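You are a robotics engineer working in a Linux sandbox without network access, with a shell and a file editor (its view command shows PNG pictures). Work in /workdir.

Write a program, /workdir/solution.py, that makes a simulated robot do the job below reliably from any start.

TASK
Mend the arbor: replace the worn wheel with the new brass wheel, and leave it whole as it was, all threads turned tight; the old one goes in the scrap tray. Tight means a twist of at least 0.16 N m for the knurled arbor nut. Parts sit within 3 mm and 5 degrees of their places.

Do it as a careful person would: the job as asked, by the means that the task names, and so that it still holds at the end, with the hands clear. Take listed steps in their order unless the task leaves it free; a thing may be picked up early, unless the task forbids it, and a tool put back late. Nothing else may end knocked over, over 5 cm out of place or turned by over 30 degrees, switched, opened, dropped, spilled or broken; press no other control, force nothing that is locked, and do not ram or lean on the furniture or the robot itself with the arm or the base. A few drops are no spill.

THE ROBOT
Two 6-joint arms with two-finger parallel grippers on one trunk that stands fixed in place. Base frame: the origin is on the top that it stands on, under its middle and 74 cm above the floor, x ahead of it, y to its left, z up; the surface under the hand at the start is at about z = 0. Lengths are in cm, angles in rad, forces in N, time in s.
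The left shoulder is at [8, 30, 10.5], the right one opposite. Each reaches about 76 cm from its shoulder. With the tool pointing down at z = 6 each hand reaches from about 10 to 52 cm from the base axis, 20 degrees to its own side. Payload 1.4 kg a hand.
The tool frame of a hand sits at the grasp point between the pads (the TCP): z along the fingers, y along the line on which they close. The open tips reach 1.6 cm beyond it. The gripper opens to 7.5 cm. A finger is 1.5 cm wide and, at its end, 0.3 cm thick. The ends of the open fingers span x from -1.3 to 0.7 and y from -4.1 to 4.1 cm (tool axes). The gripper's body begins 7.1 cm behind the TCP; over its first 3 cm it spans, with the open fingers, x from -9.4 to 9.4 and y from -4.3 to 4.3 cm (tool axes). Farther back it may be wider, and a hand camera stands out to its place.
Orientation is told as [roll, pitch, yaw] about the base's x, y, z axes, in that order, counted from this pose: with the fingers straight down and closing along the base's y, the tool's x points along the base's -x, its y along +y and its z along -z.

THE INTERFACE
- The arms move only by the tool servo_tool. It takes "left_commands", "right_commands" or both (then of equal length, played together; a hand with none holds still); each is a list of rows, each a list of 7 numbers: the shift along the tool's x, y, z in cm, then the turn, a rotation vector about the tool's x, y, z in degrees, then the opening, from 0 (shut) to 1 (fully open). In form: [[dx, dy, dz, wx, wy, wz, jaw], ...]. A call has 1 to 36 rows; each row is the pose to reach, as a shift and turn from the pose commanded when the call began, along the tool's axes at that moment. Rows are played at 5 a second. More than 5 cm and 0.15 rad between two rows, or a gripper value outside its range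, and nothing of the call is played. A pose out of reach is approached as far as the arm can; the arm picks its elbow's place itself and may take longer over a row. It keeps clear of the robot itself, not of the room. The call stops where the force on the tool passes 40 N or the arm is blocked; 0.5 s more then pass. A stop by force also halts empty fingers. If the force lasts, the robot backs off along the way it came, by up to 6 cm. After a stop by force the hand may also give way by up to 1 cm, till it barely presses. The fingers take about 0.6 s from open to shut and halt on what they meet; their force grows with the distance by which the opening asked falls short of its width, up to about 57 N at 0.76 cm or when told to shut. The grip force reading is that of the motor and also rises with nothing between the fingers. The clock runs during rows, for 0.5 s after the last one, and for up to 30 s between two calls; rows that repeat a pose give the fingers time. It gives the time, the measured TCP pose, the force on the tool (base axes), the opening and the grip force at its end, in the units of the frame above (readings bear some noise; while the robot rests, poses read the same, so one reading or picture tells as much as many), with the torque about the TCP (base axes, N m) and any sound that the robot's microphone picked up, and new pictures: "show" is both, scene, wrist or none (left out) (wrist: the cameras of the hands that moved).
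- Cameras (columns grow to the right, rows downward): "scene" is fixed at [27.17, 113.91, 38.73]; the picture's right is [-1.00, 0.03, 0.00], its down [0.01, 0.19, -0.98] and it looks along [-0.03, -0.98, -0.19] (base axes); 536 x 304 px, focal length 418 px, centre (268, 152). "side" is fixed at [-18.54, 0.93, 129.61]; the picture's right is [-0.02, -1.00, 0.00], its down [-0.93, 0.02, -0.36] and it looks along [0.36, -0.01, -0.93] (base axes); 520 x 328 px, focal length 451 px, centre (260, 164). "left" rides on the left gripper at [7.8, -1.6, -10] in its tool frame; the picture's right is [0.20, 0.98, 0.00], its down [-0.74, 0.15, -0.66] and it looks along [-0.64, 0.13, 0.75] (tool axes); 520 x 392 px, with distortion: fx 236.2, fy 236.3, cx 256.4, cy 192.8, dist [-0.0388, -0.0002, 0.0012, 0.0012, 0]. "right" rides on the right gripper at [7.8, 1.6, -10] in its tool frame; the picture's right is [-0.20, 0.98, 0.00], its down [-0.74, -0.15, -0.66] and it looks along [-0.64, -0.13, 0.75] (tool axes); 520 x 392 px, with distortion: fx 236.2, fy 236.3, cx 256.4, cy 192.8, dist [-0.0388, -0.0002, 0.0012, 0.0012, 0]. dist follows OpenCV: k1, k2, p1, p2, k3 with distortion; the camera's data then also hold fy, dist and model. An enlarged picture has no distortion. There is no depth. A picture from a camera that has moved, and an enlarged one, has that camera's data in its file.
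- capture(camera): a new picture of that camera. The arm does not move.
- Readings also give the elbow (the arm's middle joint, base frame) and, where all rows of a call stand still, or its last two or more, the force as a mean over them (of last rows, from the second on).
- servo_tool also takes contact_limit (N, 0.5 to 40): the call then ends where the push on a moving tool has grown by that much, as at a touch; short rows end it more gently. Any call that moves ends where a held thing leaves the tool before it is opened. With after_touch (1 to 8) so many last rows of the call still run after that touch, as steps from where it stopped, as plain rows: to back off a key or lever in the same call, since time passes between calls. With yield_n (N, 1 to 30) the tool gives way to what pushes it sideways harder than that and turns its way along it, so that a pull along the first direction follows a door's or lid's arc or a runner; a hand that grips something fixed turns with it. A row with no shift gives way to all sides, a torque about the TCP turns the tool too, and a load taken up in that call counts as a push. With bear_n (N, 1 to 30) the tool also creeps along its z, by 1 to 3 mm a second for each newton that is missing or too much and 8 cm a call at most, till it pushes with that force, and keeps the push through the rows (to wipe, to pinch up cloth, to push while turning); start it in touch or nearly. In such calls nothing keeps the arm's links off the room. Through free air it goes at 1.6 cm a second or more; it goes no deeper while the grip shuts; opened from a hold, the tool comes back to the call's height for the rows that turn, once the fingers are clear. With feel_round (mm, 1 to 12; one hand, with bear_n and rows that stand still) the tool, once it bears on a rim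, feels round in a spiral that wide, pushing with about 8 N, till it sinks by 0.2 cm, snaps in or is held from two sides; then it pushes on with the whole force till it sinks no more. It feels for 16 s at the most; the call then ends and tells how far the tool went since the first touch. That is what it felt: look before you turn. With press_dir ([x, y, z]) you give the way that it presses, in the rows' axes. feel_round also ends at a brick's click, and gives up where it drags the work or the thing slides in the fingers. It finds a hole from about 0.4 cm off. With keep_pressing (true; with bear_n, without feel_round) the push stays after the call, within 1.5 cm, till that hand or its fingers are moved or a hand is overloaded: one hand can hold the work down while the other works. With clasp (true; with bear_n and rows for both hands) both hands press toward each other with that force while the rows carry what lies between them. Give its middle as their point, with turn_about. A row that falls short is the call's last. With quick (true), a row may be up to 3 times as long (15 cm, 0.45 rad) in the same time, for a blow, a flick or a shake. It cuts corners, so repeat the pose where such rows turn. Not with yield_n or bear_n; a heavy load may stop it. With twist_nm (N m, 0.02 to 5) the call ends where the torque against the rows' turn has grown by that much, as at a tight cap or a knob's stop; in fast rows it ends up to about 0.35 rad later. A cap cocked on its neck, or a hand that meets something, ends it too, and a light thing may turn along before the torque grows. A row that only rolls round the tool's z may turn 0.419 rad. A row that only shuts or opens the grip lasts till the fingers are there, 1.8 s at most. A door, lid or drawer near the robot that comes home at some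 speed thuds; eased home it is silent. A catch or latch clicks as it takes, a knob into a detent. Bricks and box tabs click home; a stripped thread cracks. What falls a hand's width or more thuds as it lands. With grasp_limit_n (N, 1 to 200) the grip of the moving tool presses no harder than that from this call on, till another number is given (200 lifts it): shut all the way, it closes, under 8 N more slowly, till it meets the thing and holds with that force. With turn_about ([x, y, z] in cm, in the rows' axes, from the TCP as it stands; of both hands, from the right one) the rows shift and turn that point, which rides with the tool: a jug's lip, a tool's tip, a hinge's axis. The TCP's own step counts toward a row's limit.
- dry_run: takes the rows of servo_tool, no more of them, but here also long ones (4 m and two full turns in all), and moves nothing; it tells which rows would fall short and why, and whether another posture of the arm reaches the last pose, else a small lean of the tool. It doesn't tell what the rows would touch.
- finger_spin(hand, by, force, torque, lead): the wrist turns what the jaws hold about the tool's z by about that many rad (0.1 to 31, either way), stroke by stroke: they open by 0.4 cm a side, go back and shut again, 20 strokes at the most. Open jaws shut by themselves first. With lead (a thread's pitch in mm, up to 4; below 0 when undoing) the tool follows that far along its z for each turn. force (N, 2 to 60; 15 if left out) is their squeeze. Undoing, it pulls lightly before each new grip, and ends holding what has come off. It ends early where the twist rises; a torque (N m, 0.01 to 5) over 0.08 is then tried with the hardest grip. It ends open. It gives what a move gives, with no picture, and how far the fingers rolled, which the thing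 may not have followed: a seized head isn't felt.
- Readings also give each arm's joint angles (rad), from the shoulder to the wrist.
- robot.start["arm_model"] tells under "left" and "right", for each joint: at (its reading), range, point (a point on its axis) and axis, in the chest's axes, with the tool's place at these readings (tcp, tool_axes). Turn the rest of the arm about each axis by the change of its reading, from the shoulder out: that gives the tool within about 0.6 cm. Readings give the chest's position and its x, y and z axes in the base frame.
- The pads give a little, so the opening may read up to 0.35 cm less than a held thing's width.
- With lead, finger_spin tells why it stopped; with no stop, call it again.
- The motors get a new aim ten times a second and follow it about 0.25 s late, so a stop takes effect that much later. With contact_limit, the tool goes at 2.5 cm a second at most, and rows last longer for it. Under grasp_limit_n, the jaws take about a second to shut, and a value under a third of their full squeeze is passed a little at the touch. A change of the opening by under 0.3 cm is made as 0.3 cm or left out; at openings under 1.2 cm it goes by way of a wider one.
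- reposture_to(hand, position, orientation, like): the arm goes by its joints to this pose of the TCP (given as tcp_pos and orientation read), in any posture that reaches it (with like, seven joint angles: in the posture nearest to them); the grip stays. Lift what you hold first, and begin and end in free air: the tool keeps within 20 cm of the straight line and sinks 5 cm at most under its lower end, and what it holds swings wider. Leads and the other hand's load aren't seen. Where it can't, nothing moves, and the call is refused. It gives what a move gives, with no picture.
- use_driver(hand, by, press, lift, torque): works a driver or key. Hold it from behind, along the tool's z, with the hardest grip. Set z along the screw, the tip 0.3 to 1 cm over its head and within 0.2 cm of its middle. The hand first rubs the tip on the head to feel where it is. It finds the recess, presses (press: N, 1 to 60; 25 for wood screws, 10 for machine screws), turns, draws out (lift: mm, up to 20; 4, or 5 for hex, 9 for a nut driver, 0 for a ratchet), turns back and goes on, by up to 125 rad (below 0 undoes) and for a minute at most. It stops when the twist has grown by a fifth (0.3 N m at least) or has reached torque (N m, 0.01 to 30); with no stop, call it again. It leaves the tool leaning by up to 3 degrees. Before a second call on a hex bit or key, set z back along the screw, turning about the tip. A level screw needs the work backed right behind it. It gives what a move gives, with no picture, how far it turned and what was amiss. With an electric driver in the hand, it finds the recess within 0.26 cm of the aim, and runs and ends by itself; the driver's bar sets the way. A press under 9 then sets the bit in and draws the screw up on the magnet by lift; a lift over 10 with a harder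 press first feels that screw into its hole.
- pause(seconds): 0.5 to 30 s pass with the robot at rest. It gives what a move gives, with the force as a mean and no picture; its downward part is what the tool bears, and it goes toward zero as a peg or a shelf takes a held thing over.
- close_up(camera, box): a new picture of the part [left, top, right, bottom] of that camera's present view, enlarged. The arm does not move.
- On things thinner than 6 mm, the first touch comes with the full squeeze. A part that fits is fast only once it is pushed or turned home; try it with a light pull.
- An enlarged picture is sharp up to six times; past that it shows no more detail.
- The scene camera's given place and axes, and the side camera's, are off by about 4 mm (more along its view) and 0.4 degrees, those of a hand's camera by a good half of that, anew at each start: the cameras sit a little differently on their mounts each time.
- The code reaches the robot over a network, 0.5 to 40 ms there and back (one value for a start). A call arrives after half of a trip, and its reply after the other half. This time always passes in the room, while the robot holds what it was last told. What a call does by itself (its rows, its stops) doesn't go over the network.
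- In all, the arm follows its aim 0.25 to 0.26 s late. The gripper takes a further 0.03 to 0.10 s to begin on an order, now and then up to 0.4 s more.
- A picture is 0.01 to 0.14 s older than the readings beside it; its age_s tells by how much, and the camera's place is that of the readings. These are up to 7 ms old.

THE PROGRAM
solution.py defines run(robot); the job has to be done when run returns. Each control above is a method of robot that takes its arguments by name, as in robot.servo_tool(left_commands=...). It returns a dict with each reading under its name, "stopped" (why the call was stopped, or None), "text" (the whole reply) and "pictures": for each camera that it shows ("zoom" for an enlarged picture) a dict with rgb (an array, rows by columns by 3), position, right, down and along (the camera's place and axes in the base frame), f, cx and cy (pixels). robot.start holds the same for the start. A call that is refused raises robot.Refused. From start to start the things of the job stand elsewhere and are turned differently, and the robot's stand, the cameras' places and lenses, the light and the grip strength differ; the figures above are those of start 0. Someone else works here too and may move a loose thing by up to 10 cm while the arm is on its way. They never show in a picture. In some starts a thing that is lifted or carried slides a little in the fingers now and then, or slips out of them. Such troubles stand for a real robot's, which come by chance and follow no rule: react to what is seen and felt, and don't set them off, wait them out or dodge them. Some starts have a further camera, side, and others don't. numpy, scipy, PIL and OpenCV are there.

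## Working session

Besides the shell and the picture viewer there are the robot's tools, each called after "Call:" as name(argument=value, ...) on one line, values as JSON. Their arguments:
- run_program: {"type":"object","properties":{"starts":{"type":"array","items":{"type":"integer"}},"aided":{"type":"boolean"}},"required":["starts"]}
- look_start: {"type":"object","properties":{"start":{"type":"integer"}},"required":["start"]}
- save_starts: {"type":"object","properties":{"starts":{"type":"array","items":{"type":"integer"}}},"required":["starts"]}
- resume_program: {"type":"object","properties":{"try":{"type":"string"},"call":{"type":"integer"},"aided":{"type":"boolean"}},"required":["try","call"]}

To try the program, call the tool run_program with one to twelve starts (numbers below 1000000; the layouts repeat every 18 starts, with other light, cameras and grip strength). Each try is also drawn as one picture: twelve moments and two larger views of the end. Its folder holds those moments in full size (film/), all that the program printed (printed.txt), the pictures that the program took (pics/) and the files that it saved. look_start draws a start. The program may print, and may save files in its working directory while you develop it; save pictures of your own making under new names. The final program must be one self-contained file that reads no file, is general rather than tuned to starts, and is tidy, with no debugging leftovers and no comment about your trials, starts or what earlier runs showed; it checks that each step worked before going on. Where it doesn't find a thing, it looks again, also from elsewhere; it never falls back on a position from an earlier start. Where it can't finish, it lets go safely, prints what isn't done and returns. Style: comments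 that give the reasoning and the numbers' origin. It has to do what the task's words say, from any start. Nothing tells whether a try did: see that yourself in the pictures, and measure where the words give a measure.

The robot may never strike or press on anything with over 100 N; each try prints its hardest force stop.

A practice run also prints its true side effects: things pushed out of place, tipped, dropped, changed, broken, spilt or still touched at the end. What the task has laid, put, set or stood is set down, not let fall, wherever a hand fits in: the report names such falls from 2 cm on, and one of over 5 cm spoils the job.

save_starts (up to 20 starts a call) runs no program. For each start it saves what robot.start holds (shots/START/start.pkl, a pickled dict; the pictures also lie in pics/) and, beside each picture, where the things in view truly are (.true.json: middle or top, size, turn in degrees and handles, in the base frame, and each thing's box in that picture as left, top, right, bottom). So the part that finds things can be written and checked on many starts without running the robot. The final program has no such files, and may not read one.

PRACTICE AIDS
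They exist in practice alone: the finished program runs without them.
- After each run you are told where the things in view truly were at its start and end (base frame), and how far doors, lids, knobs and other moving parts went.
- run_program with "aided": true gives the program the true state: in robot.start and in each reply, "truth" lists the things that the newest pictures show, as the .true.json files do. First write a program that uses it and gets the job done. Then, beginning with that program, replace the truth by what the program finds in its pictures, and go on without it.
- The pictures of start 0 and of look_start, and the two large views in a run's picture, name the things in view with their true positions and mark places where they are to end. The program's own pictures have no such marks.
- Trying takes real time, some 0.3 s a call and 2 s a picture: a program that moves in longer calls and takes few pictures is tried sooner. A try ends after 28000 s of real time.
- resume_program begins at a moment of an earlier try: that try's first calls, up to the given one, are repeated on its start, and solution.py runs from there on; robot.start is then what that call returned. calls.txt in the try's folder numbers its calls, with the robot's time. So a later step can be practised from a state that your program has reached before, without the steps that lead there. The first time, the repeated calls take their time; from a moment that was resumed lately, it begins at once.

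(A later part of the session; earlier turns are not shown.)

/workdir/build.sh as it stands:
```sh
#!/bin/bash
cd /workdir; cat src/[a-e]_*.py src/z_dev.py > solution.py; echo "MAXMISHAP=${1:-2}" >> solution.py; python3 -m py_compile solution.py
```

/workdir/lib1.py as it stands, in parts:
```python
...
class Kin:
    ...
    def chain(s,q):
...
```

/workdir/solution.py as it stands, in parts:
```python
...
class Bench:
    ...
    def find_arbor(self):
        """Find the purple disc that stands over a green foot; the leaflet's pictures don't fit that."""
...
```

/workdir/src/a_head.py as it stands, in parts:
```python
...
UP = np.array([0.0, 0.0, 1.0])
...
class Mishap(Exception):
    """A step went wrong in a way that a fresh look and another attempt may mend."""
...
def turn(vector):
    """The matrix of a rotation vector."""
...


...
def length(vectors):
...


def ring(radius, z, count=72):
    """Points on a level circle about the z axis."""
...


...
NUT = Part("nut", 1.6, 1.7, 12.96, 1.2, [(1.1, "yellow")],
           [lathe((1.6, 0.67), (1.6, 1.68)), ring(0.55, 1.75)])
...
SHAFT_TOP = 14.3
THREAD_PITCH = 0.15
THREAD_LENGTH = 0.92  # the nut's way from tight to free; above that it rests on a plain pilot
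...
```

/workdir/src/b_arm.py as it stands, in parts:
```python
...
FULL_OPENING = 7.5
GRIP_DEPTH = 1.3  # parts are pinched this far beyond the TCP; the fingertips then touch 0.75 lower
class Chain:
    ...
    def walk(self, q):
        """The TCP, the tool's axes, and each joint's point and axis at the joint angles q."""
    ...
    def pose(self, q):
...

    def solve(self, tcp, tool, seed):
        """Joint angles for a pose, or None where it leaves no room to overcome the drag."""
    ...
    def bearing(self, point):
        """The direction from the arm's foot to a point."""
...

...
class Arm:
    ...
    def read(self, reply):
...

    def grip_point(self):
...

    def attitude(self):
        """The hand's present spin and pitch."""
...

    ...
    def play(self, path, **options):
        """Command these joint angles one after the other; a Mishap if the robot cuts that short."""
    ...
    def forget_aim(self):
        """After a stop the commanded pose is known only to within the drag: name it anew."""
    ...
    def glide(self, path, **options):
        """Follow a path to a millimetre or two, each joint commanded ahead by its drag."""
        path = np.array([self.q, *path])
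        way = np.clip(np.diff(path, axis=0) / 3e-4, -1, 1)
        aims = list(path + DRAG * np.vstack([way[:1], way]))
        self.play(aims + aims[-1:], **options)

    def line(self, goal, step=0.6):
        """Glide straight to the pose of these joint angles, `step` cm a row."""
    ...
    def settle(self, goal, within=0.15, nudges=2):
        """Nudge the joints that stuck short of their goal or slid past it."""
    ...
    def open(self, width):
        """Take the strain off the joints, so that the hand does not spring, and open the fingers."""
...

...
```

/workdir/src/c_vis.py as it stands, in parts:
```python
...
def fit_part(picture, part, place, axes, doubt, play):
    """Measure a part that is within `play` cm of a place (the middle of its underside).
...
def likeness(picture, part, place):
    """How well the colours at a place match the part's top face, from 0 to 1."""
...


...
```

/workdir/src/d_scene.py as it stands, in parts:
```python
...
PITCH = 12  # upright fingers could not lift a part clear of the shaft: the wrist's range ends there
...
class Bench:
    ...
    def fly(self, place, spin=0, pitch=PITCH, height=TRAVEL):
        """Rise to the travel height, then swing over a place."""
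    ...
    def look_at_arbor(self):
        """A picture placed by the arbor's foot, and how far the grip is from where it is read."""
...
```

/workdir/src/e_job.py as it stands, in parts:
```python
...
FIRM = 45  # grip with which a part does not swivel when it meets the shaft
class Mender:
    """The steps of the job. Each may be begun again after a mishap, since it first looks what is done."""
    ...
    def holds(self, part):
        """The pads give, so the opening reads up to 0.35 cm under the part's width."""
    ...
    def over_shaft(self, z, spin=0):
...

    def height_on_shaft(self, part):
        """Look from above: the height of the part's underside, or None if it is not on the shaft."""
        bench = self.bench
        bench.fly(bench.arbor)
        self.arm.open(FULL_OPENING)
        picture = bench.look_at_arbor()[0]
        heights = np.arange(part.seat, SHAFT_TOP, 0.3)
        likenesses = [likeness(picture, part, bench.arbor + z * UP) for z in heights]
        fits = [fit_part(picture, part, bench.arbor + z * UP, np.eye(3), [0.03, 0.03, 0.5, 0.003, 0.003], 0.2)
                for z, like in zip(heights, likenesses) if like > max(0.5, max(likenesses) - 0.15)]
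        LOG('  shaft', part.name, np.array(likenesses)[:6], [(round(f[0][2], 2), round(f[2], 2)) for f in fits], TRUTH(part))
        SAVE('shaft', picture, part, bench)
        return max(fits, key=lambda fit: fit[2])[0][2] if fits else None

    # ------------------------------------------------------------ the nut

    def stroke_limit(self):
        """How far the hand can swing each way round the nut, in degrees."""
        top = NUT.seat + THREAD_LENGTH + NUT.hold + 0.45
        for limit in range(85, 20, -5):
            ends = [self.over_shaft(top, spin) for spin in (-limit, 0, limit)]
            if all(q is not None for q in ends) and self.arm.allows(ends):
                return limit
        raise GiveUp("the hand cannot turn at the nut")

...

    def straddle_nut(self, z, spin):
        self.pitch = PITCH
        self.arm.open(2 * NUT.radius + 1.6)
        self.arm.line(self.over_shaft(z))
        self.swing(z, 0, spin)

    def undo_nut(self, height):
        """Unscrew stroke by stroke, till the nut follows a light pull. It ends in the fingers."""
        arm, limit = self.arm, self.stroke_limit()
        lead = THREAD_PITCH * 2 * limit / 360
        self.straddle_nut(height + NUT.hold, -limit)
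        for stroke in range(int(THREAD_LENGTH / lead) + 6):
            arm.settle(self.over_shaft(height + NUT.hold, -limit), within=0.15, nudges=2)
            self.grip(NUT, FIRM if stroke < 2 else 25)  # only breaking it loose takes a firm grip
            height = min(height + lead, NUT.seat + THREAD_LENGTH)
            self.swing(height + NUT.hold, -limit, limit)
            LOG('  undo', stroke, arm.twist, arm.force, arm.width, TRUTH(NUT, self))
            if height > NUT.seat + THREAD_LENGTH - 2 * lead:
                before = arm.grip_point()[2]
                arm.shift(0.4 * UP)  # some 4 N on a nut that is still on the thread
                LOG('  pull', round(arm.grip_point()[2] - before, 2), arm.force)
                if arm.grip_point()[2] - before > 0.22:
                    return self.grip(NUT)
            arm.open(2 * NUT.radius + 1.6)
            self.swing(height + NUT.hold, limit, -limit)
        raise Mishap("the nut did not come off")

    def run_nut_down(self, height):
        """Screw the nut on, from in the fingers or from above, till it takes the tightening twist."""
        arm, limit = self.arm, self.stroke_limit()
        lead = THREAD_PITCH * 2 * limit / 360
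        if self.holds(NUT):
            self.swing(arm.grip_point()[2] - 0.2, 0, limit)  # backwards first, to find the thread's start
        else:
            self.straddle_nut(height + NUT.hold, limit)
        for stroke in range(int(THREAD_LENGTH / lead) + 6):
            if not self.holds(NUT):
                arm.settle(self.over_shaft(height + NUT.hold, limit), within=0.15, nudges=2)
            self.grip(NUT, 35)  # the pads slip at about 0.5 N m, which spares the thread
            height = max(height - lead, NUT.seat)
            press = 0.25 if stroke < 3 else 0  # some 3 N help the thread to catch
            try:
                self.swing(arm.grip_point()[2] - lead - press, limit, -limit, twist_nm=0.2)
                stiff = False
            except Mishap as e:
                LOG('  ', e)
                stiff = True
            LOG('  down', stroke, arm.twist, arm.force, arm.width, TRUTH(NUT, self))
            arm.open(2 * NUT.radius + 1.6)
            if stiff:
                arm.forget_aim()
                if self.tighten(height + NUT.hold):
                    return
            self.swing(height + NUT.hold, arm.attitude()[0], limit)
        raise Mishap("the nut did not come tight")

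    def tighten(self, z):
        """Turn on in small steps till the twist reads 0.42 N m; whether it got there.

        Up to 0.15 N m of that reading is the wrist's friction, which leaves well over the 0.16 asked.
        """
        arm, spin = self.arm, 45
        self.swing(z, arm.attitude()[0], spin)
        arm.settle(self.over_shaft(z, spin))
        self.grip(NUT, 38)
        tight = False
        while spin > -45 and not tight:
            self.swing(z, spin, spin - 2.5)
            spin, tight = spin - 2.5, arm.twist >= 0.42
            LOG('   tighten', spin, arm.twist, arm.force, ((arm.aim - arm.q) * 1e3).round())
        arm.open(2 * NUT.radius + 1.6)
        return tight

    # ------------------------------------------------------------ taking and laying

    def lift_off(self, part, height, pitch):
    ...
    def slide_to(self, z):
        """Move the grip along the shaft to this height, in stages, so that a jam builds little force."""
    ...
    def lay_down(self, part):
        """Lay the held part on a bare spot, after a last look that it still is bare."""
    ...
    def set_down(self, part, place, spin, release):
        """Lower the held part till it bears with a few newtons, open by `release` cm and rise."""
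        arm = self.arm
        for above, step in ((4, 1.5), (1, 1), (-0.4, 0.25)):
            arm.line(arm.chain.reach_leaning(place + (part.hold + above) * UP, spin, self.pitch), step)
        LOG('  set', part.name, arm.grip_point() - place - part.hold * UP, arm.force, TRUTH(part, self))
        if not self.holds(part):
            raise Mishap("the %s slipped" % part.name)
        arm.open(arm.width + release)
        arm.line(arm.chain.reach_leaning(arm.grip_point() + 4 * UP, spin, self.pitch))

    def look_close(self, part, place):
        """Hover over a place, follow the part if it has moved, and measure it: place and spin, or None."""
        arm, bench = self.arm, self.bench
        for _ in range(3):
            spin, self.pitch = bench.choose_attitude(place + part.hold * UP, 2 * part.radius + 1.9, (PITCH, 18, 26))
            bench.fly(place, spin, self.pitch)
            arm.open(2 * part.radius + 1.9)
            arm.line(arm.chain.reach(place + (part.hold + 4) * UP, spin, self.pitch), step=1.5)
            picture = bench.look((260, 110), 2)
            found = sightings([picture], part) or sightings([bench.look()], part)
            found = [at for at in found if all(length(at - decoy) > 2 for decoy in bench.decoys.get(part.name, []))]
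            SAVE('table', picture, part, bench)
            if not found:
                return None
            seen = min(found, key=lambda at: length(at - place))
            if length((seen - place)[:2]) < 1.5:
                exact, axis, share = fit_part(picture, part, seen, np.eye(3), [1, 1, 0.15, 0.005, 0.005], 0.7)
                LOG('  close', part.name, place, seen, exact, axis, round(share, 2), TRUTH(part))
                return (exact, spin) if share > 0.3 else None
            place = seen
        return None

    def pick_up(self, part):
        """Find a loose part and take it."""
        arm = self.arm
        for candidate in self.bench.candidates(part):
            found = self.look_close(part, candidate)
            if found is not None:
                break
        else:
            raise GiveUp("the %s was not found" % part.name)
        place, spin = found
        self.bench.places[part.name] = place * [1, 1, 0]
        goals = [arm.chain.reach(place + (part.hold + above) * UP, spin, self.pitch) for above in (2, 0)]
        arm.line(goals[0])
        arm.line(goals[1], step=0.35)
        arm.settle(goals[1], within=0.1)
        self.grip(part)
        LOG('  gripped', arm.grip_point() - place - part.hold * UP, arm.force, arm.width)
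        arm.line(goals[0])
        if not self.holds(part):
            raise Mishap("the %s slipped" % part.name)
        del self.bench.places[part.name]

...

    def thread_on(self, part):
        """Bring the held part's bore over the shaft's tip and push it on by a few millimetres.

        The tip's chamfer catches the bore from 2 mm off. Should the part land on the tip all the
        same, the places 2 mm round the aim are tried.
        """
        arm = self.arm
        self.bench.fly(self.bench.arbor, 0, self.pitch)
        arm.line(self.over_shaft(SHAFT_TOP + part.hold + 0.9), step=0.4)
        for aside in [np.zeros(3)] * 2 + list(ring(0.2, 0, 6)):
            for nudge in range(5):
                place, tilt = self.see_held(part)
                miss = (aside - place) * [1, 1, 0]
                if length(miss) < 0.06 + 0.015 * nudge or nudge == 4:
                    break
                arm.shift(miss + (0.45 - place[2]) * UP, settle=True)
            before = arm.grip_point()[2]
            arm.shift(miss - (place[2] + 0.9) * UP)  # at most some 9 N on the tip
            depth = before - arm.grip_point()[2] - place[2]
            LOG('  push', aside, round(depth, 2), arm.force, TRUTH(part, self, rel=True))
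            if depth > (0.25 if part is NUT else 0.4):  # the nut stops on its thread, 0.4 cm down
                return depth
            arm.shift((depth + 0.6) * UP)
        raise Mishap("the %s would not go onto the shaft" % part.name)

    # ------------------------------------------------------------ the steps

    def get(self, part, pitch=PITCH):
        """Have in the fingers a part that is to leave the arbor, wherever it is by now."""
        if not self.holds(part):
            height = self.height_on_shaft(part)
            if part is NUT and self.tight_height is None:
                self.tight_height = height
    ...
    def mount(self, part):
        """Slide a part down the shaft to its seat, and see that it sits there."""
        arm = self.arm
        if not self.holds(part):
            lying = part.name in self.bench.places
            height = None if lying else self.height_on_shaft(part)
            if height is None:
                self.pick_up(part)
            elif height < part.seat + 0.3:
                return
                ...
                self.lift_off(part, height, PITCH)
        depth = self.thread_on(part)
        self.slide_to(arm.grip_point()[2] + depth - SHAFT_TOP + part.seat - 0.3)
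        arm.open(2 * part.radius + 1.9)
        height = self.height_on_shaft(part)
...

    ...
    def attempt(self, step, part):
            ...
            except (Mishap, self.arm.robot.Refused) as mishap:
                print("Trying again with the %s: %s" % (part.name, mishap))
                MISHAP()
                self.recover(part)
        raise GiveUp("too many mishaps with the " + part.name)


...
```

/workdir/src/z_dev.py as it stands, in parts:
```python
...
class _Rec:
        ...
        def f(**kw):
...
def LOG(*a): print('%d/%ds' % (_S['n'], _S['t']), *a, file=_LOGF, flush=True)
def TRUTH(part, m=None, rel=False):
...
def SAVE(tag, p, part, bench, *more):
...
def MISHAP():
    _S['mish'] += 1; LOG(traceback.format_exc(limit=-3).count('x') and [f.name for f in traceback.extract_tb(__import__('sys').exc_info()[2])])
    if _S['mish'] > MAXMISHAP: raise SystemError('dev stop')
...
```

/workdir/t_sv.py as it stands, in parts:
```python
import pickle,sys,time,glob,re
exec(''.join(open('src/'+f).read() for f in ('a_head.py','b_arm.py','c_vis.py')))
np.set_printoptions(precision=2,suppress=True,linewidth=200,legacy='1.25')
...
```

```bash
cd /workdir && cat > ed.py <<'EOF'
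import re
def sub(f,a,b,n=1):
    s=open('src/'+f).read(); assert s.count(a)>=1,(f,a); open('src/'+f,'w').write(s.replace(a,b) if n==0 else s.replace(a,b,n))
def put(f,text,name=None):
    """replace the def of the same name (or of `name`) by text"""
    text=text.strip('\n');m=re.match(r'( *)def (\w+)',text) if text else None
    s=open('src/'+f).read();name=name or m.group(2)
    k=re.search(r'^( *)def %s\(.*\n(?:\1 +.*\n|\n(?=\n*\1 +\S))*'%name,s,re.M);assert k,name
    open('src/'+f,'w').write(s[:k.start()]+(text+'\n' if text else '')+s[k.end()+(0 if text else 1):])
EOF
python3 - <<'EOF'
from ed import *
sub('b_arm.py','''        path = np.array([self.q, *path])
''','''        if any(q is None for q in path):
            raise Mishap("a pose is beyond the arm's joints")
        path = np.array([self.q, *path])
''')
put('b_arm.py','''
    def creep(self, point, settle=False):
        """A short, fine move of the grip to a point, at spin 0.

        The first joint has 2 mm of backlash at the hand, so the wrist's roll makes the sideways
        part instead: the grip is only 4.4 cm off its axis.
        """
        points, axes = self.chain.walk(self.q)[2:]
        grip = self.grip_point()
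        q = self.q.copy()
        q[5] += ((point - grip) @ axes[1]) / (np.cross(axes[5], grip - points[5]) @ axes[1])
        tool = self.chain.pose(q)[1]
        goal = self.chain.solve(point - GRIP_DEPTH * tool[:, 2], tool, q)
        self.line(goal, step=0.15)
        if settle:
            self.settle(goal, within=0.08)
''','shift')
E='e_job.py'
put(E,'''
    def height_on_shaft(self, part):
        """Look from above: the height of the part's underside, or None if it is not on the shaft."""
        bench = self.bench
        bench.fly(bench.arbor)
        self.arm.open(FULL_OPENING)
        picture = bench.look_at_arbor()[0]
        heights = np.arange(part.seat, SHAFT_TOP, 0.3)
        likenesses = [likeness(picture, part, bench.arbor + z * UP) for z in heights]
        fits = [fit_part(picture, part, bench.arbor + z * UP, np.eye(3), [0.03, 0.03, 0.5, 0.003, 0.003], 0.2)
                for z, like in zip(heights, likenesses) if like > max(0.5, max(likenesses) - 0.15)]
        LOG('  shaft', part.name, np.array(likenesses)[:6], [(round(f[0][2], 2), round(f[2], 2)) for f in fits], TRUTH(part))
        SAVE('shaft', picture, part, bench)
        # The shaft's own edges make a fair outline too, so a place above the seat must fit clearly better.
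        return max(fits, key=lambda fit: fit[2] - 0.1 * (fit[0][2] > part.seat + 0.3))[0][2] if fits else None
''')
sub(E,"NUT.hold + 0.45","NUT.hold + 0.1")
put(E,'''
    def swing(self, z, spin, **options):
        """Turn the hand about the shaft. The fingers are off the wrist's axis, so the whole arm moves."""
        now = self.arm.attitude()[0]
        spins = np.linspace(now, spin, int(abs(spin - now) / 7.5) + 2)[1:]
        self.arm.glide([self.over_shaft(z, each) for each in spins], **options)
''')
sub(E,"self.swing(z, 0, spin)","self.swing(z, spin)")
put(E,'''
    def undo_nut(self, height):
        """Unscrew stroke by stroke, till the nut follows a light pull. It ends in the fingers."""
        self.pitch = PITCH
        arm, limit = self.arm, self.stroke_limit()
        lead, free = THREAD_PITCH * 2 * limit / 360, NUT.seat + THREAD_LENGTH + NUT.hold
        z = min(height + NUT.hold, free)
        self.straddle_nut(z, -limit)
        for stroke in range(int(THREAD_LENGTH / lead) + 6):
            arm.settle(self.over_shaft(z, -limit), within=0.25)
            self.grip(NUT, FIRM if stroke < 2 else 25)  # only breaking it loose takes a firm grip
            z = min(z + lead, free)
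            if z == free:
                self.swing(z, 0)
                before = arm.grip_point()
                arm.creep(before + 0.9 * UP)  # some 8 N on a nut that is still on the thread
                LOG('  pull', round(arm.grip_point()[2] - before[2], 2), arm.force)
                if arm.grip_point()[2] - before[2] > 0.35:
                    return self.grip(NUT)
            self.swing(z, limit)
            LOG('  undo', stroke, arm.twist, arm.force, arm.width, TRUTH(NUT, self))
            arm.open(2 * NUT.radius + 1.6)
            self.swing(z, -limit)
        raise Mishap("the nut did not come off")
''')
put(E,'''
    def straddle_nut(self, z, spin):
        self.arm.open(2 * NUT.radius + 1.6)
        self.arm.line(self.over_shaft(z))
        self.swing(z, spin)
''')
put(E,'''
    def run_nut_down(self, height):
        """Screw the nut on, from in the fingers or from above, till it takes the tightening twist."""
        arm, limit = self.arm, self.stroke_limit()
        lead, z = THREAD_PITCH * 2 * limit / 360, height + NUT.hold
        if self.holds(NUT):
            self.swing(arm.grip_point()[2] - 0.2, limit)  # backwards first, to find the thread's start
        else:
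            self.straddle_nut(z, limit)
        for stroke in range(int(THREAD_LENGTH / lead) + 6):
            if not self.holds(NUT):
                arm.settle(self.over_shaft(z, limit), within=0.25)
            self.grip(NUT, 35)  # the pads slip at about 0.5 N m, which spares the thread
            z = max(z - lead, NUT.seat + NUT.hold)
            press = 0.25 if stroke < 3 else 0  # some 3 N help the thread to catch
            try:
                self.swing(arm.grip_point()[2] - lead - press, -limit, twist_nm=0.2)
                stiff = False
            except Mishap as e:
                LOG('  ', e)
                stiff = True
            LOG('  down', stroke, arm.twist, arm.force, arm.width, arm.attitude(), TRUTH(NUT, self))
            arm.open(2 * NUT.radius + 1.6)
            if stiff:
                arm.forget_aim()
                if self.tighten(z):
                    return
            self.swing(z, limit)
        raise Mishap("the nut did not come tight")
''')
put(E,'''
    def tighten(self, z):
        """Turn on in small steps till the twist reads 0.42 N m; whether it got there.

        Up to 0.15 N m of that reading is the wrist's friction, which leaves well over the 0.16 asked.
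        """
        arm = self.arm
        self.swing(z, 45)
        arm.settle(self.over_shaft(z, 45))
        self.grip(NUT, 38)
        for spin in np.arange(42.5, -45, -2.5):
            arm.glide([self.over_shaft(z, spin)])
            tight = arm.twist >= 0.42
            LOG('   tighten', spin, arm.twist, arm.force, ((arm.aim - arm.q) * 1e3).round(), TRUTH(NUT))
            if tight:
                break
        arm.open(2 * NUT.radius + 1.6)
        return tight
''')
sub(E,"[1, 1, 0.15, 0.005, 0.005]","[1, 1, 0.12, 0.005, 0.005]")
sub(E,"arm.settle(goals[1], within=0.1)","arm.settle(goals[1])")
sub(E,"(-0.4, 0.25)","(-0.3, 0.25)")
put(E,'''
    def see_held(self, part, hang, resting=False):
        """Measure the held part, whose underside is about `hang` below the grip or rests on the shaft's tip.

        Returns where the grip must go to put the bore on the tip, or None if the part lies askew.
        """
        arm, tip = self.arm, self.bench.arbor + SHAFT_TOP * UP
        picture, off = self.bench.look_at_arbor()
        axes = turn(arm.chain.bearing(tip) * UP)
        guess = arm.grip_point() + off - hang * UP
        if resting:
            guess[2] = SHAFT_TOP
        place, axis, share = fit_part(picture, part, guess, axes, [0.3, 0.3, 0.04 if resting else 0.2, 0.03, 0.08], 1.0)
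        LOG('   held', part.name, 'in hand', axes.T @ (place - guess), 'at', place - self.bench.arbor, np.degrees(axes.T @ axis)[:2], round(share, 2), TRUTH(part, rel=True))
        SAVE('held', picture, part, self.bench, guess, axes)
        return arm.grip_point() + tip - place if share > 0.3 and axis[2] > np.cos(np.radians(6)) else None
''')
put(E,'''
    def thread_on(self, part):
        """Push the held part's bore onto the shaft's tip; the grip's height where it entered, or None.

        The tip's chamfer catches the bore from 2 mm off. A part that lands on the tip all the same
        is measured there, where its height is certain; last, the places 2 mm round the aim are tried.
        """
        arm, hang = self.arm, part.hold
        self.bench.fly(self.bench.arbor, 0, self.pitch)
        arm.line(self.over_shaft(SHAFT_TOP + hang + 0.7), step=0.4)
        for aside in [np.zeros(3)] * 4 + list(ring(0.2, 0, 5)):
            for _ in range(3):
                entry = self.see_held(part, hang)
                if entry is None:
                    return None
                if length((entry + aside - arm.grip_point())[:2]) < 0.25:
                    break
                arm.creep(entry + aside + 0.5 * UP)
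            arm.creep(entry + aside + 0.15 * UP, settle=True)
            LOG('   near', arm.grip_point() - entry - aside, TRUTH(part, self, rel=True))
            arm.creep(entry + aside - 0.8 * UP)  # at most some 8 N on the tip
            depth = entry[2] - arm.grip_point()[2]
            LOG('  push', aside, round(depth, 2), arm.force, TRUTH(part, self, rel=True))
            if depth > (0.25 if part is NUT else 0.45):  # the nut stops on its thread, 0.4 cm down
                return entry[2]
            arm.play([arm.q] * 2)
            entry = self.see_held(part, hang, resting=True)
            if entry is not None:
                hang = entry[2] - SHAFT_TOP
            arm.creep(arm.grip_point() + (max(depth, 0) + 0.6) * UP)
        return None
''')
sub(E,'''        depth = self.thread_on(part)
        self.slide_to(arm.grip_point()[2] + depth - SHAFT_TOP + part.seat - 0.3)
''','''        entry = self.thread_on(part)
        if entry is None:
            self.lay_down(part)
            raise Mishap("the %s would not go onto the shaft as it was held" % part.name)
        self.slide_to(entry - SHAFT_TOP + part.seat - 0.2)
''')
sub(E,'''            self.thread_on(part)
            height = part.seat + THREAD_LENGTH
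''','''            if self.thread_on(part) is None:
                self.lay_down(part)
                raise Mishap("the nut would not go onto the shaft as it was held")
            height = part.seat + THREAD_LENGTH
''')
sub(E,'''                print("Trying again with the %s: %s" % (part.name, mishap))
''','''                print("Trying again with the %s: %s" % (part.name, mishap))
                LOG('MISHAP', part.name, mishap, self.arm.grip_point(), TRUTH(part))
''')
sub('z_dev.py',"LOG(traceback.format_exc(limit=-3).count('x') and [","LOG([")
EOF
./build.sh 4
```

```text
(no output)
```

Call:
run_program(starts=[0,1,6], aided=true)

```text
start 0: the program ran to its end; ended at 856 s after 456 calls; force stops 0; side effects: none; picture: runs/017_start0/film.png
truly, at the start (base frame, cm): steel wire wheel middle [26.5, 5.0, 6.5], turned -90.0 degrees; arbor spacer middle [26.5, 5.0, 7.7], turned -90.0 degrees; brass wheel middle [26.8, 19.8, 0.6], turned 10.0 degrees; stripping disc middle [26.5, 5.0, 11.4], turned -90.0 degrees; arbor flange middle [26.5, 5.0, 12.5], turned -90.0 degrees; knurled arbor nut middle [26.5, 5.0, 13.8], turned -90.0 degrees; worn wheel middle [26.5, 5.0, 8.9], turned -90.0 degrees; scrap top [31.8, -14.0, 0.4], turned -107.0 degrees; pedal body middle [35.5, 30.5, 3.9], turned -90.0 degrees; pedal dust cap middle [27.5, 28.2, 1.1], turned -90.0 degrees; knurled axle nut middle [27.5, 34.5, 0.6], turned -90.0 degrees; scrap tray middle [31.8, -14.0, 1.4], turned -107.0 degrees; small green bearing middle [21.0, 34.5, 1.7], turned -90.0 degrees; large red bearing middle [21.0, 40.0, 1.7], turned -90.0 degrees; pedal reflector middle [21.0, 45.6, 3.7], turned -90.0 degrees; pedal leaflet middle [57.4, 51.0,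 13.3], turned -90.0 degrees
truly, at the end (base frame, cm): steel wire wheel middle [26.5, 5.0, 6.5], turned -90.0 degrees; arbor spacer middle [26.5, 5.0, 7.7], turned -90.0 degrees; brass wheel middle [26.5, 5.0, 8.9], turned -75.0 degrees; stripping disc middle [26.5, 5.0, 11.4], turned -33.0 degrees; arbor flange middle [26.5, 5.0, 12.5], turned -90.0 degrees; knurled arbor nut middle [26.5, 5.0, 13.8], turned 25.0 degrees; worn wheel middle [31.8, -13.6, 1.0], turned -112.0 degrees; scrap top [31.8, -14.0, 0.4], turned -107.0 degrees; pedal body middle [35.5, 30.5, 3.9], turned -90.0 degrees; pedal dust cap middle [27.5, 28.2, 1.1], turned -90.0 degrees; scrap tray middle [31.8, -14.0, 1.4], turned -107.0 degrees; knurled axle nut middle [27.5, 34.5, 0.6], turned -90.0 degrees; small green bearing middle [21.0, 34.5, 1.7], turned -90.0 degrees; large red bearing middle [21.0, 40.0, 1.7], turned -90.0 degrees; pedal reflector middle [21.0, 45.6, 3.7], turned -90.0 degrees; pedal reflector middle [21.0, 49.2, 3.7], turned -90.0 degrees

start 1: the program ran to its end; ended at 1024 s after 596 calls; force stops 0; side effects: none; picture: runs/017_start1/film.png
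truly, at the start (base frame, cm): steel wire wheel middle [26.5, 5.0, 6.5], turned -90.0 degrees; brass wheel middle [26.5, 19.4, 0.6], turned -34.0 degrees; stripping disc middle [26.5, 5.0, 11.4], turned -90.0 degrees; arbor flange middle [26.5, 5.0, 12.5], turned -90.0 degrees; knurled arbor nut middle [26.5, 5.0, 13.8], turned -90.0 degrees; worn wheel middle [26.5, 5.0, 8.9], turned -90.0 degrees; scrap top [24.9, -9.5, 0.4], turned -86.0 degrees; pedal body middle [35.5, 30.5, 3.9], turned -90.0 degrees; pedal dust cap middle [27.5, 28.2, 1.1], turned -90.0 degrees; knurled axle nut middle [27.5, 34.5, 0.6], turned -90.0 degrees; small green bearing middle [21.0, 34.5, 1.7], turned -90.0 degrees; large red bearing middle [21.0, 40.0, 1.7], turned -90.0 degrees; pedal reflector middle [21.0, 45.6, 3.7], turned -90.0 degrees; scrap tray middle [24.9, -9.5, 1.4], turned -86.0 degrees; pedal leaflet middle [57.4, 51.0, 13.3], turned -90.0 degrees; pedal reflector middle [21.0, 49.2, 3.7], turned -90.0 degrees
truly, at the end (base frame, cm): steel wire wheel middle [26.5, 5.0, 6.5], turned -90.0 degrees; brass wheel middle [26.5, 5.0, 8.9], turned -27.0 degrees; stripping disc middle [26.5, 5.0, 11.4], turned -53.0 degrees; arbor flange middle [26.5, 5.0, 12.5], turned -89.0 degrees; knurled arbor nut middle [26.5, 5.0, 13.8], turned 25.0 degrees; worn wheel middle [25.0, -9.3, 1.0], turned -89.0 degrees; scrap top [24.9, -9.5, 0.4], turned -86.0 degrees; pedal body middle [35.5, 30.5, 3.9], turned -90.0 degrees; pedal dust cap middle [27.5, 28.2, 1.1], turned -90.0 degrees; knurled axle nut middle [27.5, 34.5, 0.6], turned -90.0 degrees; small green bearing middle [21.0, 34.5, 1.7], turned -90.0 degrees; large red bearing middle [21.0, 40.0, 1.7], turned -90.0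 degrees; pedal reflector middle [21.0, 45.6, 3.7], turned -90.0 degrees; scrap tray middle [24.9, -9.5, 1.4], turned -86.0 degrees; pedal reflector middle [21.0, 49.2, 3.7], turned -90.0 degrees; pedal reflector middle [21.0, 52.8, 3.7], turned -90.0 degrees

start 6: the program ran to its end; ended at 994 s after 577 calls; force stops 0; side effects: none; picture: runs/017_start6/film.png
truly, at the start (base frame, cm): steel wire wheel middle [31.5, 5.0, 6.5], turned -90.0 degrees; arbor spacer middle [31.5, 5.0, 7.7], turned -90.0 degrees; brass wheel middle [21.3, 13.3, 0.6], turned 124.0 degrees; stripping disc middle [31.5, 5.0, 11.4], turned -90.0 degrees; arbor flange middle [31.5, 5.0, 12.5], turned -90.0 degrees; knurled arbor nut middle [31.5, 5.0, 13.8], turned -90.0 degrees; worn wheel middle [31.5, 5.0, 8.9], turned -90.0 degrees; scrap top [33.5, -16.2, 0.4], turned -90.0 degrees; pedal body middle [40.5, 30.5, 3.9], turned -90.0 degrees; pedal dust cap middle [32.5, 28.2, 1.1], turned -90.0 degrees; knurled axle nut middle [32.5, 34.5, 0.6], turned -90.0 degrees; small green bearing middle [26.0, 34.5, 1.7], turned -90.0 degrees; scrap tray middle [33.5, -16.2, 1.4], turned -90.0 degrees; large red bearing middle [26.0, 40.0, 1.7], turned -90.0 degrees; pedal reflector middle [26.0, 45.6, 3.7], turned -90.0 degrees; pedal reflector middle [26.0, 49.2, 3.7], turned -90.0 degrees
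truly, at the end (base frame, cm): steel wire wheel middle [31.5, 5.0, 6.5], turned -90.0 degrees; brass wheel middle [31.5, 5.0, 8.9], turned 53.0 degrees; stripping disc middle [31.5, 5.0, 11.4], turned -99.0 degrees; arbor flange middle [31.5, 5.0, 12.5], turned -99.0 degrees; knurled arbor nut middle [31.5, 5.0, 13.8], turned 32.0 degrees; worn wheel middle [33.5, -16.1, 1.0], turned -100.0 degrees; scrap top [33.5, -16.2, 0.4], turned -90.0 degrees; scrap tray middle [33.5, -16.2, 1.4], turned -90.0 degrees; pedal body middle [40.5, 30.5, 3.9], turned -90.0 degrees; pedal dust cap middle [32.5, 28.2, 1.1], turned -90.0 degrees; small green bearing middle [26.0, 34.5, 1.7], turned -90.0 degrees; knurled axle nut middle [32.5, 34.5, 0.6], turned -90.0 degrees; large red bearing middle [26.0, 40.0, 1.7], turned -90.0 degrees; pedal reflector middle [26.0, 45.6, 3.7], turned -90.0 degrees; pedal reflector middle [26.0, 49.2, 3.7], turned -90.0 degrees; arbor leaflet middle [55.1, -8.2, 13.3], turned -101.0 degrees
Trying again with the flange: stopped in row 6 (left hand): the held thing left the tool; the commanded pose is now the measured one
```

```bash
cd /workdir && sed -n '/== fasten/,$p' runs/017_start0/log.txt | grep -v plate | cut -c1-170; for s in 1 6; do echo; grep -E "pull|push|near|tighten|MISH|SOUND|down|sight" runs/017_start$s/log.txt | cut -c1-150 | awk '!/tighten/ || (c++%12==0)' ; done
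```

```text
347/595s == fasten nut
348/595s   attitude [14.   2.5  1.2] 0 12 0.0
353/601s   close nut [14.   2.5  0. ] [13.5  3.   0. ] [13.62  2.83 -0.05] [-0.  0.  1.] 0.93 T[14.5   2.9   0.05] y6 t0
357/607s   gripped [ 0.01 -0.14  0.03] [ 0.7 -0.4 -0.7] 3.04
362/615s    held nut in hand [0.07 0.05 0.03] at [-0.25  0.02 14.51] [-1.83  0.11] 0.88 T[-0.4   0.1  14.65] y28 t1
364/617s    held nut in hand [0.05 0.05 0.03] at [-0.11  0.06 14.49] [-1.15 -0.1 ] 0.89 T[-0.2   0.1  14.55] y26 t1
366/620s    near [0.01 0.06 0.09] T[-0.1   0.1  14.45] y25 t2
367/622s   push [0. 0. 0.] 0.53 [ 5.  -2.1  4.7] T[ 0.    0.   13.85] y25 t0
371/634s   down 0 0.07 [-3.2  4.3 -1.3] 3.12 [-84.1   12.21] T[26.5   5.   13.85] y-140 t0
377/650s   down 1 0.09 [-1.3  3.8  0.9] 3.12 [-83.51  12.05] T[26.5   5.   13.75] y52 t0
383/668s   down 2 0.07 [-2.4  3.1 -1. ] 3.04 [-83.82  12.5 ] T[26.5   5.   13.65] y-119 t0
389/684s   down 3 0.04 [-3.2  5.7  0.2] 3.12 [-84.19  11.45] T[26.5   5.   13.65] y71 t0
394/700s   down 4 0.08 [-1.4  3.1  0.7] 3.08 [-84.19  11.49] T[26.5   5.   13.55] y-96 t0
399/715s   down 5 0.07 [-2.   3.9 -0.9] 3.08 [-84.01  11.58] T[26.5   5.   13.45] y94 t0
404/732s   down 6 0.09 [-2.8  2.7 -0.8] 3.12 [-84.71  11.37] T[26.5   5.   13.35] y-76 t0
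409/747s   down 7 0.09 [-1.7  4.1  0.2] 3.04 [-83.69  11.8 ] T[26.5   5.   13.35] y118 t0
414/763s   down 8 0.08 [-2.7  4.2  0.1] 3.12 [-84.59  11.47] T[26.5   5.   13.25] y-52 t0
419/779s   down 9 0.06 [-3.3  3.9  0.1] 3.12 [-84.08  11.48] T[26.5   5.   13.15] y141 t0
424/794s   down 10 0.1 [-2.9  3.9 -0.4] 3.04 [-84.54  11.36] T[26.5   5.   13.15] y-29 t0
429/811s   down 11 0.11 [-2.1  3.4  0. ] 3.12 [-84.67  11.63] T[26.5   5.   13.05] y161 t0
435/828s    stopped in row 22 (left hand): the torque grew by the amount asked; the commanded pose is now the measured one
435/828s   down 12 -0.13 [ 0.5  0.3 -0.2] 3.04 [-61.69  11.43] T[26.5   5.   12.95] y25 t0
442/838s    tighten 42.5 0.31 [ 2.5 -3.   4. ] [  1. -14.  14. -18. -18. -41.] T[26.5   5.   12.95] y24 t0
443/840s    tighten 40.0 0.25 [-2.8  2.9  0.4] [ -5.  17. -14. -19. -18. -39.] T[26.5   5.   12.95] y24 t0
444/841s    tighten 37.5 0.25 [ 2.3 -4.6  3.5] [  3. -16.  16. -14. -18. -33.] T[26.5   5.   12.95] y24 t0
445/842s    tighten 35.0 0.13 [ 0.  -1.3  4.2] [ -2.  19.  16. -12. -12. -19.] T[26.5   5.   12.95] y25 t0
446/843s    tighten 32.5 0.2 [-0.9  2.   0.8] [  6.  17.  -1. -11. -15. -29.] T[26.5   5.   12.95] y24 t0
447/844s    tighten 30.0 0.4 [ 3.1 -3.6  3.4] [  7. -17.  18. -13. -17. -45.] T[26.5   5.   12.95] y24 t0
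448/845s    tighten 27.5 0.47 [ 2.1 -3.2  5.3] [  7.  -2.  17. -12. -18. -54.] T[26.5   5.   12.95] y24 t0
455/852s   shaft nut [1.   1.   0.75 0.45 0.34] [(12.94, 0.9), (12.94, 0.9)] T[26.5   5.   12.95] y25 t0

33/36s   sightings brass wheel [array([27. , 19.5,  0. ])]
110/249s   pull 0.53 [-3.5  2.6 -3.6]
249/457s    near [ 0.02 -0.06 -0.07] T[ 0.  -0.1 14.1] y-27 t2
250/459s   push [0. 0. 0.] 1.16 [ 3.6 -2.7  1.5] T[ 0.  0. 13.] y-27 t2
279/500s    near [-0.08  0.03  0.07] T[-0.2  0.2 14.4] y-91 t0
280/502s   push [0. 0. 0.] 0.04 [ 1.  -2.6  6.6] T[-0.2  0.2 14.4] y-92 t1
287/509s    near [-0.12  0.07  0.06] T[-0.2  0.2 14.4] y-91 t0
288/511s   push [0. 0. 0.] -0.03 [ 1.6 -2.2  9.9] T[-0.2  0.2 14.4] y-92 t1
295/518s    near [-0.06 -0.12  0.01] T[-0.1  0.  14.3] y-92 t1
296/520s   push [0. 0. 0.] 0.83 [ 2.6 -2.5  1.4] T[ 0.   0.  13.4] y-93 t1
325/561s    near [0.08 0.02 0.04] T[ 0.    0.   14.35] y-54 t0
326/563s   push [0. 0. 0.] 0.86 [ 4.  -3.   2.3] T[-0.1   0.   13.45] y-54 t0
354/600s    near [-0.09  0.04 -0.01] T[-0.1   0.   14.25] y-89 t1
355/602s   push [0. 0. 0.] 1.12 [ 1.7 -3.3  1.9] T[ 0.    0.1  13.15] y-90 t1
382/637s    near [-0.02 -0.01  0.17] T[-0.2   0.1  14.55] y28 t1
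383/639s   push [0. 0. 0.] 0.06 [ 2.6 -3.1  6.4] T[-0.3   0.2  14.35] y28 t1
392/648s    near [-0.01  0.    0.1 ] T[-0.2   0.1  14.55] y27 t0
393/650s   push [0. 0. 0.] 0.08 [ 3.3 -2.1  6.2] T[-0.2   0.2  14.35] y27 t1
402/658s    near [ 0.01 -0.01  0.18] T[-0.2   0.1  14.65] y27 t0
403/661s   push [0. 0. 0.] 0.06 [ 2.2 -2.1  7.3] T[-0.3   0.3  14.35] y27 t1
412/669s    near [ 0.04 -0.05  0.11] T[-0.1   0.1  14.55] y27 t0
413/672s   push [0. 0. 0.] 0.13 [ 1.7 -2.9  6.6] T[-0.2   0.2  14.35] y27 t1
422/681s    near [-0.03 -0.04  0.16] T[ 0.    0.1  14.55] y25 t0
423/683s   push [0.2 0.  0. ] 0.5 [ 3.4 -4.3  3.7] T[ 0.    0.   13.85] y25 t0
427/696s   down 0 0.1 [-3.1  3.7 -1.3] 3.08 [-84.06  12.44] T[26.5   5.   13.85] y-141 t0
432/711s   down 1 0.1 [-2.3  2.4  0.2] 3.1 [-83.48  12.31] T[26.5   5.   13.75] y51 t0
437/722s   down 2 -0.09 [0.  0.  2.7] 3.06 [73.69 11.85] T[26.5   5.   13.75] y39 t0
444/730s    tighten 42.5 0.07 [ 0.3  0.7 -2.5] [  7. -19. -19. -10. -12. -20.] T[26.5   5.   13.75] y39 t0
456/744s    tighten 12.5 0.09 [-2.  -1.7 -0.1] [ -2.  -4. -20.  18. -10. -22.] T[26.5   5.   13.75] y9 t0
468/757s    tighten -17.5 0.12 [ 0.5 -0.1 -0.3] [  4. -18. -22.  19.  -6. -24.] T[26.5   5.   13.75] y-21 t0
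483/786s   down 3 0.07 [-2.8  3.4  0.8] 3.08 [-83.87  12.25] T[26.5   5.   13.65] y146 t0
488/803s   down 4 0.11 [-3.   2.9 -0.9] 3.08 [-83.94  12.63] T[26.5   5.   13.55] y-25 t0
493/820s   down 5 0.09 [-3.4  2.7  0. ] 3.1 [-84.11  12.12] T[26.5   5.   13.45] y166 t0
498/837s   down 6 0.09 [-2.8  3.4  0.3] 3.06 [-84.05  12.08] T[26.5   5.   13.45] y-1 t0
503/855s   down 7 0.09 [-3.5  3.3 -0.1] 3.1 [-84.11  11.98] T[26.5   5.   13.35] y-171 t0
508/872s   down 8 0.06 [-3.2  3.4 -0.9] 3.1 [-83.82  12.12] T[26.5   5.   13.25] y20 t0
513/882s   down 9 -0.07 [0.8 0.3 3. ] 3.06 [65.33 11.85] T[26.5   5.   13.25] y0 t0
520/890s    tighten 40.0 0.07 [ 2.5 -2.8  0.9] [  3. -21.  15. -14. -16. -24.] T[26.5   5.   13.25] y-2 t0
532/904s    tighten 10.0 0.12 [ 2.3 -4.6  2.4] [  4. -22.  17. -11.  -7. -19.] T[26.5   5.   13.25] y-31 t0
544/918s    tighten -20.0 0.08 [ 0.1  1.3 -4.1] [  3. -20. -21.  16.  -8. -22.] T[26.5   5.   13.25] y-61 t0
558/945s   down 10 0.08 [-4.8  4.2  0.7] 3.1 [-84.4   11.95] T[26.5   5.   13.15] y109 t0
563/962s   down 11 0.05 [-4.5  4.8 -0.2] 3.06 [-84.22  12.08] T[26.5   5.   13.05] y-60 t0
568/981s   down 12 0.09 [-4.1  3.5 -0.1] 3.1 [-83.82  12.08] T[26.5   5.   13.05] y131 t0
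573/995s   down 13 -0.3 [ 0.5 -0.1  0.8] 3.06 [-18.1   11.63] T[26.5   5.   12.95] y36 t0
583/1008s    tighten 37.5 0.32 [-2.5  2.8 -0.3] [  3.  23. -22. -13. -16. -40.] T[26.5   5.   12.95] y33 t0

33/35s   sightings brass wheel [array([19.5 , 12.25,  0.  ])]
114/253s   pull 0.46 [-3.9  3.6 -4.7]
144/296s SOUND heard: thud
144/296s MISHAP flange stopped in row 6 (left hand): the held thing left the tool; the commanded pose is now the measured one [18.2  -0.38 17.42] T[20
144/296s ['attempt', 'park', 'lay_down', 'fly', '_play2', 'play']
151/302s   sightings flange []
167/318s   sightings flange [array([18.75, -0.75,  0.  ]), array([64.75, 44.75,  0.  ]), array([64.75, 37.  ,  0.  ]), array([51.  , 56.25,  0.  ]), a
289/499s    near [ 0.03 -0.   -0.32] T[ 0.   0.  13.9] y52 t2
290/501s   push [0. 0. 0.] 0.83 [ 3.  -3.1  1.5] T[ 0.   0.  13.3] y52 t2
319/540s    near [-0.03  0.03  0.09] T[-0.1  0.1 14.4] y-85 t1
320/542s   push [0. 0. 0.] 0.76 [ 2.3 -2.9  1.8] T[ 0.   0.  13.5] y-85 t1
347/578s    near [-0.01  0.02  0.2 ] T[-0.1   0.   14.45] y-99 t1
348/581s   push [0. 0. 0.] 0.7 [ 1.9 -2.6  2.6] T[ 0.    0.   13.65] y-99 t0
378/619s    near [-0.   -0.05  0.12] T[-0.2   0.1  14.45] y-99 t2
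379/622s   push [0. 0. 0.] 1.03 [ 3.  -3.6  1.7] T[ 0.    0.   13.35] y-99 t2
406/655s    near [ 0.02 -0.04  0.12] T[-0.1   0.1  14.55] y33 t1
407/658s   push [0. 0. 0.] 0.49 [ 4.  -3.6  5.1] T[ 0.    0.   13.85] y32 t0
411/670s   down 0 0.09 [-2.8  2.8 -1.4] 3.1 [-83.7   12.53] T[31.5   5.   13.85] y-132 t0
416/686s   down 1 0.07 [-3.8  5.  -0.9] 3.08 [-84.24  11.97] T[31.5   5.   13.75] y61 t0
421/702s   down 2 0.1 [-2.5  3.4  0.2] 3.1 [-84.09  12.28] T[31.5   5.   13.65] y-109 t0
426/720s   down 3 0.06 [-3.9  5.5 -0.4] 3.12 [-84.6   11.63] T[31.5   5.   13.65] y82 t0
431/730s   down 4 -0.07 [-0.5  1.2  0. ] 3.06 [73.6  11.88] T[31.5   5.   13.55] y70 t0
438/738s    tighten 42.5 0.07 [-3.   4.4 -0.6] [  4.  19. -22.  16. -11. -16.] T[31.5   5.   13.65] y72 t0
450/752s    tighten 12.5 0.09 [ 2.9 -2.7  0.9] [  4. -19.  17. -12. -10. -16.] T[31.5   5.   13.55] y42 t0
462/765s    tighten -17.5 0.08 [-4.6  1.3  0.4] [ -1.   2. -19.  15.  -3. -16.] T[31.5   5.   13.55] y12 t0
477/792s   down 5 0.07 [-4.2  4.5 -0.4] 3.08 [-84.94  11.76] T[31.5   5.   13.45] y178 t0
482/811s   down 6 0.08 [-4.5  5.3  0.6] 3.08 [-84.81  11.81] T[31.5   5.   13.45] y8 t0
487/828s   down 7 0.12 [-3.8  4.4  0.2] 3.12 [-84.67  11.66] T[31.5   5.   13.35] y-161 t0
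492/846s   down 8 0.05 [-3.5  3.5  0.7] 3.06 [-84.84  11.52] T[31.5   5.   13.25] y31 t0
497/864s   down 9 0.11 [-2.9  3.   0. ] 3.1 [-84.05  11.81] T[31.5   5.   13.25] y-138 t0
502/884s   down 10 0.05 [-3.1  3.6  0.8] 3.12 [-84.61  11.77] T[31.5   5.   13.15] y54 t0
507/894s   down 11 -0.1 [-0.2  0.6  1.9] 3.06 [70.91 11.92] T[31.5   5.   13.15] y39 t0
516/904s    tighten 40.0 0.08 [ 1.8 -3.7  3. ] [ -4. -16.  14. -12. -11. -18.] T[31.5   5.   13.15] y37 t0
528/918s    tighten 10.0 0.07 [-5.1  3.2  0.4] [ -2.  17. -20. -13.  -7. -19.] T[31.5   5.   13.15] y7 t0
540/931s    tighten -20.0 0.11 [-3.7  3.8  0.4] [  7.  18. -19.  12.  15. -16.] T[31.5   5.   13.15] y-23 t0
554/957s   down 12 0.05 [-5.   4.6  0.8] 3.08 [-84.42  11.83] T[31.5   5.   13.05] y147 t0
559/972s   down 13 -0.14 [0.6 1.  0.8] 3.08 [-28.53  11.34] T[31.5   5.   12.95] y32 t0
567/982s    tighten 37.5 0.16 [-3.3  4.5  0.2] [  3.  12. -12. -19. -15. -26.] T[31.5   5.   12.95] y32 t0
```

```bash
cd /workdir && python3 - <<'EOF'
from ed import *
E='e_job.py'
put(E,'''
    def tighten(self, z):
        """Turn on in small steps till the twist reads 0.42 N m; whether it got there.

        Up to 0.15 N m of that reading is the arm's friction, which leaves well over the 0.16 asked.
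        """
        arm = self.arm
        self.swing(z, 25)
        arm.settle(self.over_shaft(z, 25))
        self.grip(NUT, 38)
        offset = arm.q - self.over_shaft(z, 25)
        for spin in range(24, -25, -1):  # the wrist gives 0.16 N m more for each degree that it is held back
            arm.play([self.over_shaft(z, spin) + offset])
            tight = arm.twist >= 0.42
            LOG('   tighten', spin, arm.twist, arm.force, ((arm.aim - arm.q) * 1e3).round(), TRUTH(NUT))
            if tight:
                break
        arm.open(2 * NUT.radius + 1.6)
        return tight
''')
sub(E,'twist_nm=0.2)','twist_nm=0.27)')
EOF
cat > src/x1.py <<'EOF'
def _run(robot):
    m=Mender(robot);a=m.arm;b=m.bench;b.find_arbor();z=NUT.seat+NUT.hold
    def breakaway():
        m.straddle_nut(z,-20);a.settle(m.over_shaft(z,-20));m.grip(NUT,45);off=a.q-m.over_shaft(z,-20);o=[];s0=a.attitude()[0]
        for s in np.arange(-19.5,-9,.6):
            a.play([m.over_shaft(z,s)+off]);o.append('%.2f/%.1f/%s'%(a.twist,a.attitude()[0]-s0,TRUTH(NUT).split('y')[1].split()[0]))
        print('break',*o);m.swing(z,60);a.open(4.8)
    b.fly(b.arbor);breakaway()
    for i in range(2):
        m.run_nut_down(NUT.seat);breakaway()
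    print(''.join(l for l in open('log.txt') if 'down' in l), [l.split()[3]+l.split()[-2] for l in open('log.txt') if 'tighten' in l])
EOF
./build.sh && cat src/x1.py >> solution.py
cat > t_held.py <<'EOF'
import sys,re,glob,numpy as np
np.set_printoptions(precision=2,suppress=True)
f=lambda s:np.array(s.split(),float)
allr={}
for d in sorted(sum([glob.glob('runs/%s_*'%r) for r in sys.argv[1:]],[])):
    L=open(d+'/log.txt').read().split('\n');R={};N=f(re.findall(r'\[(.*?)\]',L[0])[2]);u=np.r_[N[:2]-[6,30],0];u/=np.linalg.norm(u);A=np.array([u,[-u[1],u[0],0],[0,0,1]])
    for i,l in enumerate(L):
        if ' held ' in l and 'T[' in l and 'in hand' in l:
            b=re.findall(r'\[(.*?)\]',l);n=l.split()[2];off=f(re.findall(r'\[(.*?)\]',L[i-1])[-1]);rest='push' in L[i-2]
            T=min([f(x) for x in b[3:]],key=lambda t:np.linalg.norm(t-f(b[1])))
            R.setdefault(n+'*'*rest,[]).append(np.r_[A@(f(b[1])-T),A@off,f(b[0])])
    for n,r in R.items(): print(d[5:],n.ljust(10),len(r),np.mean(r,0));allr.setdefault(n,[]).append(np.mean(r,0))
for n,r in allr.items():print(n.ljust(10),np.mean(r,0)[:3],np.std(r,0)[:3])
EOF
python3 t_held.py 017
```

```text
017_start0 brass      2 [ 0.03  0.05  0.13  0.06 -0.02 -0.04 -0.21  0.03  0.03]
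017_start0 spacer     1 [-0.03 -0.05  0.12  0.08 -0.03 -0.03 -0.03  0.01 -0.1 ]
017_start0 stripping  1 [ 0.1   0.11 -0.03  0.1  -0.03 -0.06  0.36  0.05  0.13]
017_start0 flange     1 [ 0.13  0.06 -0.09  0.07 -0.04 -0.04  0.09  0.04  0.02]
017_start0 nut        2 [ 0.12  0.06 -0.1   0.04  0.04 -0.01  0.06  0.05  0.03]
017_start1 brass      1 [-0.01 -0.    0.16  0.04  0.06 -0.08 -0.1   0.02  0.14]
017_start1 spacer     3 [ 0.14  0.03 -0.03  0.05  0.06 -0.    0.29  0.05  0.06]
017_start1 spacer*    2 [ 0.22  0.05 -0.09  0.06  0.07 -0.04  0.31  0.06  0.01]
017_start1 stripping  1 [ 0.1   0.04 -0.09  0.04  0.03 -0.06  0.07  0.03  0.06]
017_start1 flange     1 [ 0.03  0.01  0.03  0.03 -0.08 -0.09  0.19  0.02  0.11]
017_start1 nut        9 [ 0.19  0.04 -0.12  0.06  0.1  -0.01  0.05  0.05 -0.01]
017_start1 nut*       4 [ 0.14  0.03 -0.07  0.07  0.09 -0.04  0.02  0.05 -0.02]
017_start6 brass      1 [ 0.06 -0.    0.14  0.08 -0.12 -0.06 -0.04  0.02  0.19]
017_start6 spacer     1 [ 0.06 -0.    0.11  0.03  0.07 -0.05 -0.14  0.04 -0.01]
017_start6 stripping  1 [ 0.07  0.02  0.    0.05 -0.05 -0.08  0.02  0.05  0.08]
017_start6 flange     2 [ 0.11  0.02 -0.04  0.07  0.05 -0.06  0.23  0.05  0.01]
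017_start6 nut        1 [ 0.12  0.07 -0.06  0.06 -0.16 -0.06  0.06  0.06  0.1 ]
brass      [0.03 0.02 0.14] [0.03 0.03 0.01]
spacer     [ 0.06 -0.01  0.07] [0.07 0.03 0.07]
stripping  [ 0.09  0.05 -0.04] [0.01 0.04 0.04]
flange     [ 0.09  0.03 -0.04] [0.04 0.02 0.05]
nut        [ 0.14  0.06 -0.09] [0.03 0.01 0.03]
spacer*    [ 0.22  0.05 -0.09] [0. 0. 0.]
nut*       [ 0.14  0.03 -0.07] [0. 0. 0.]
```

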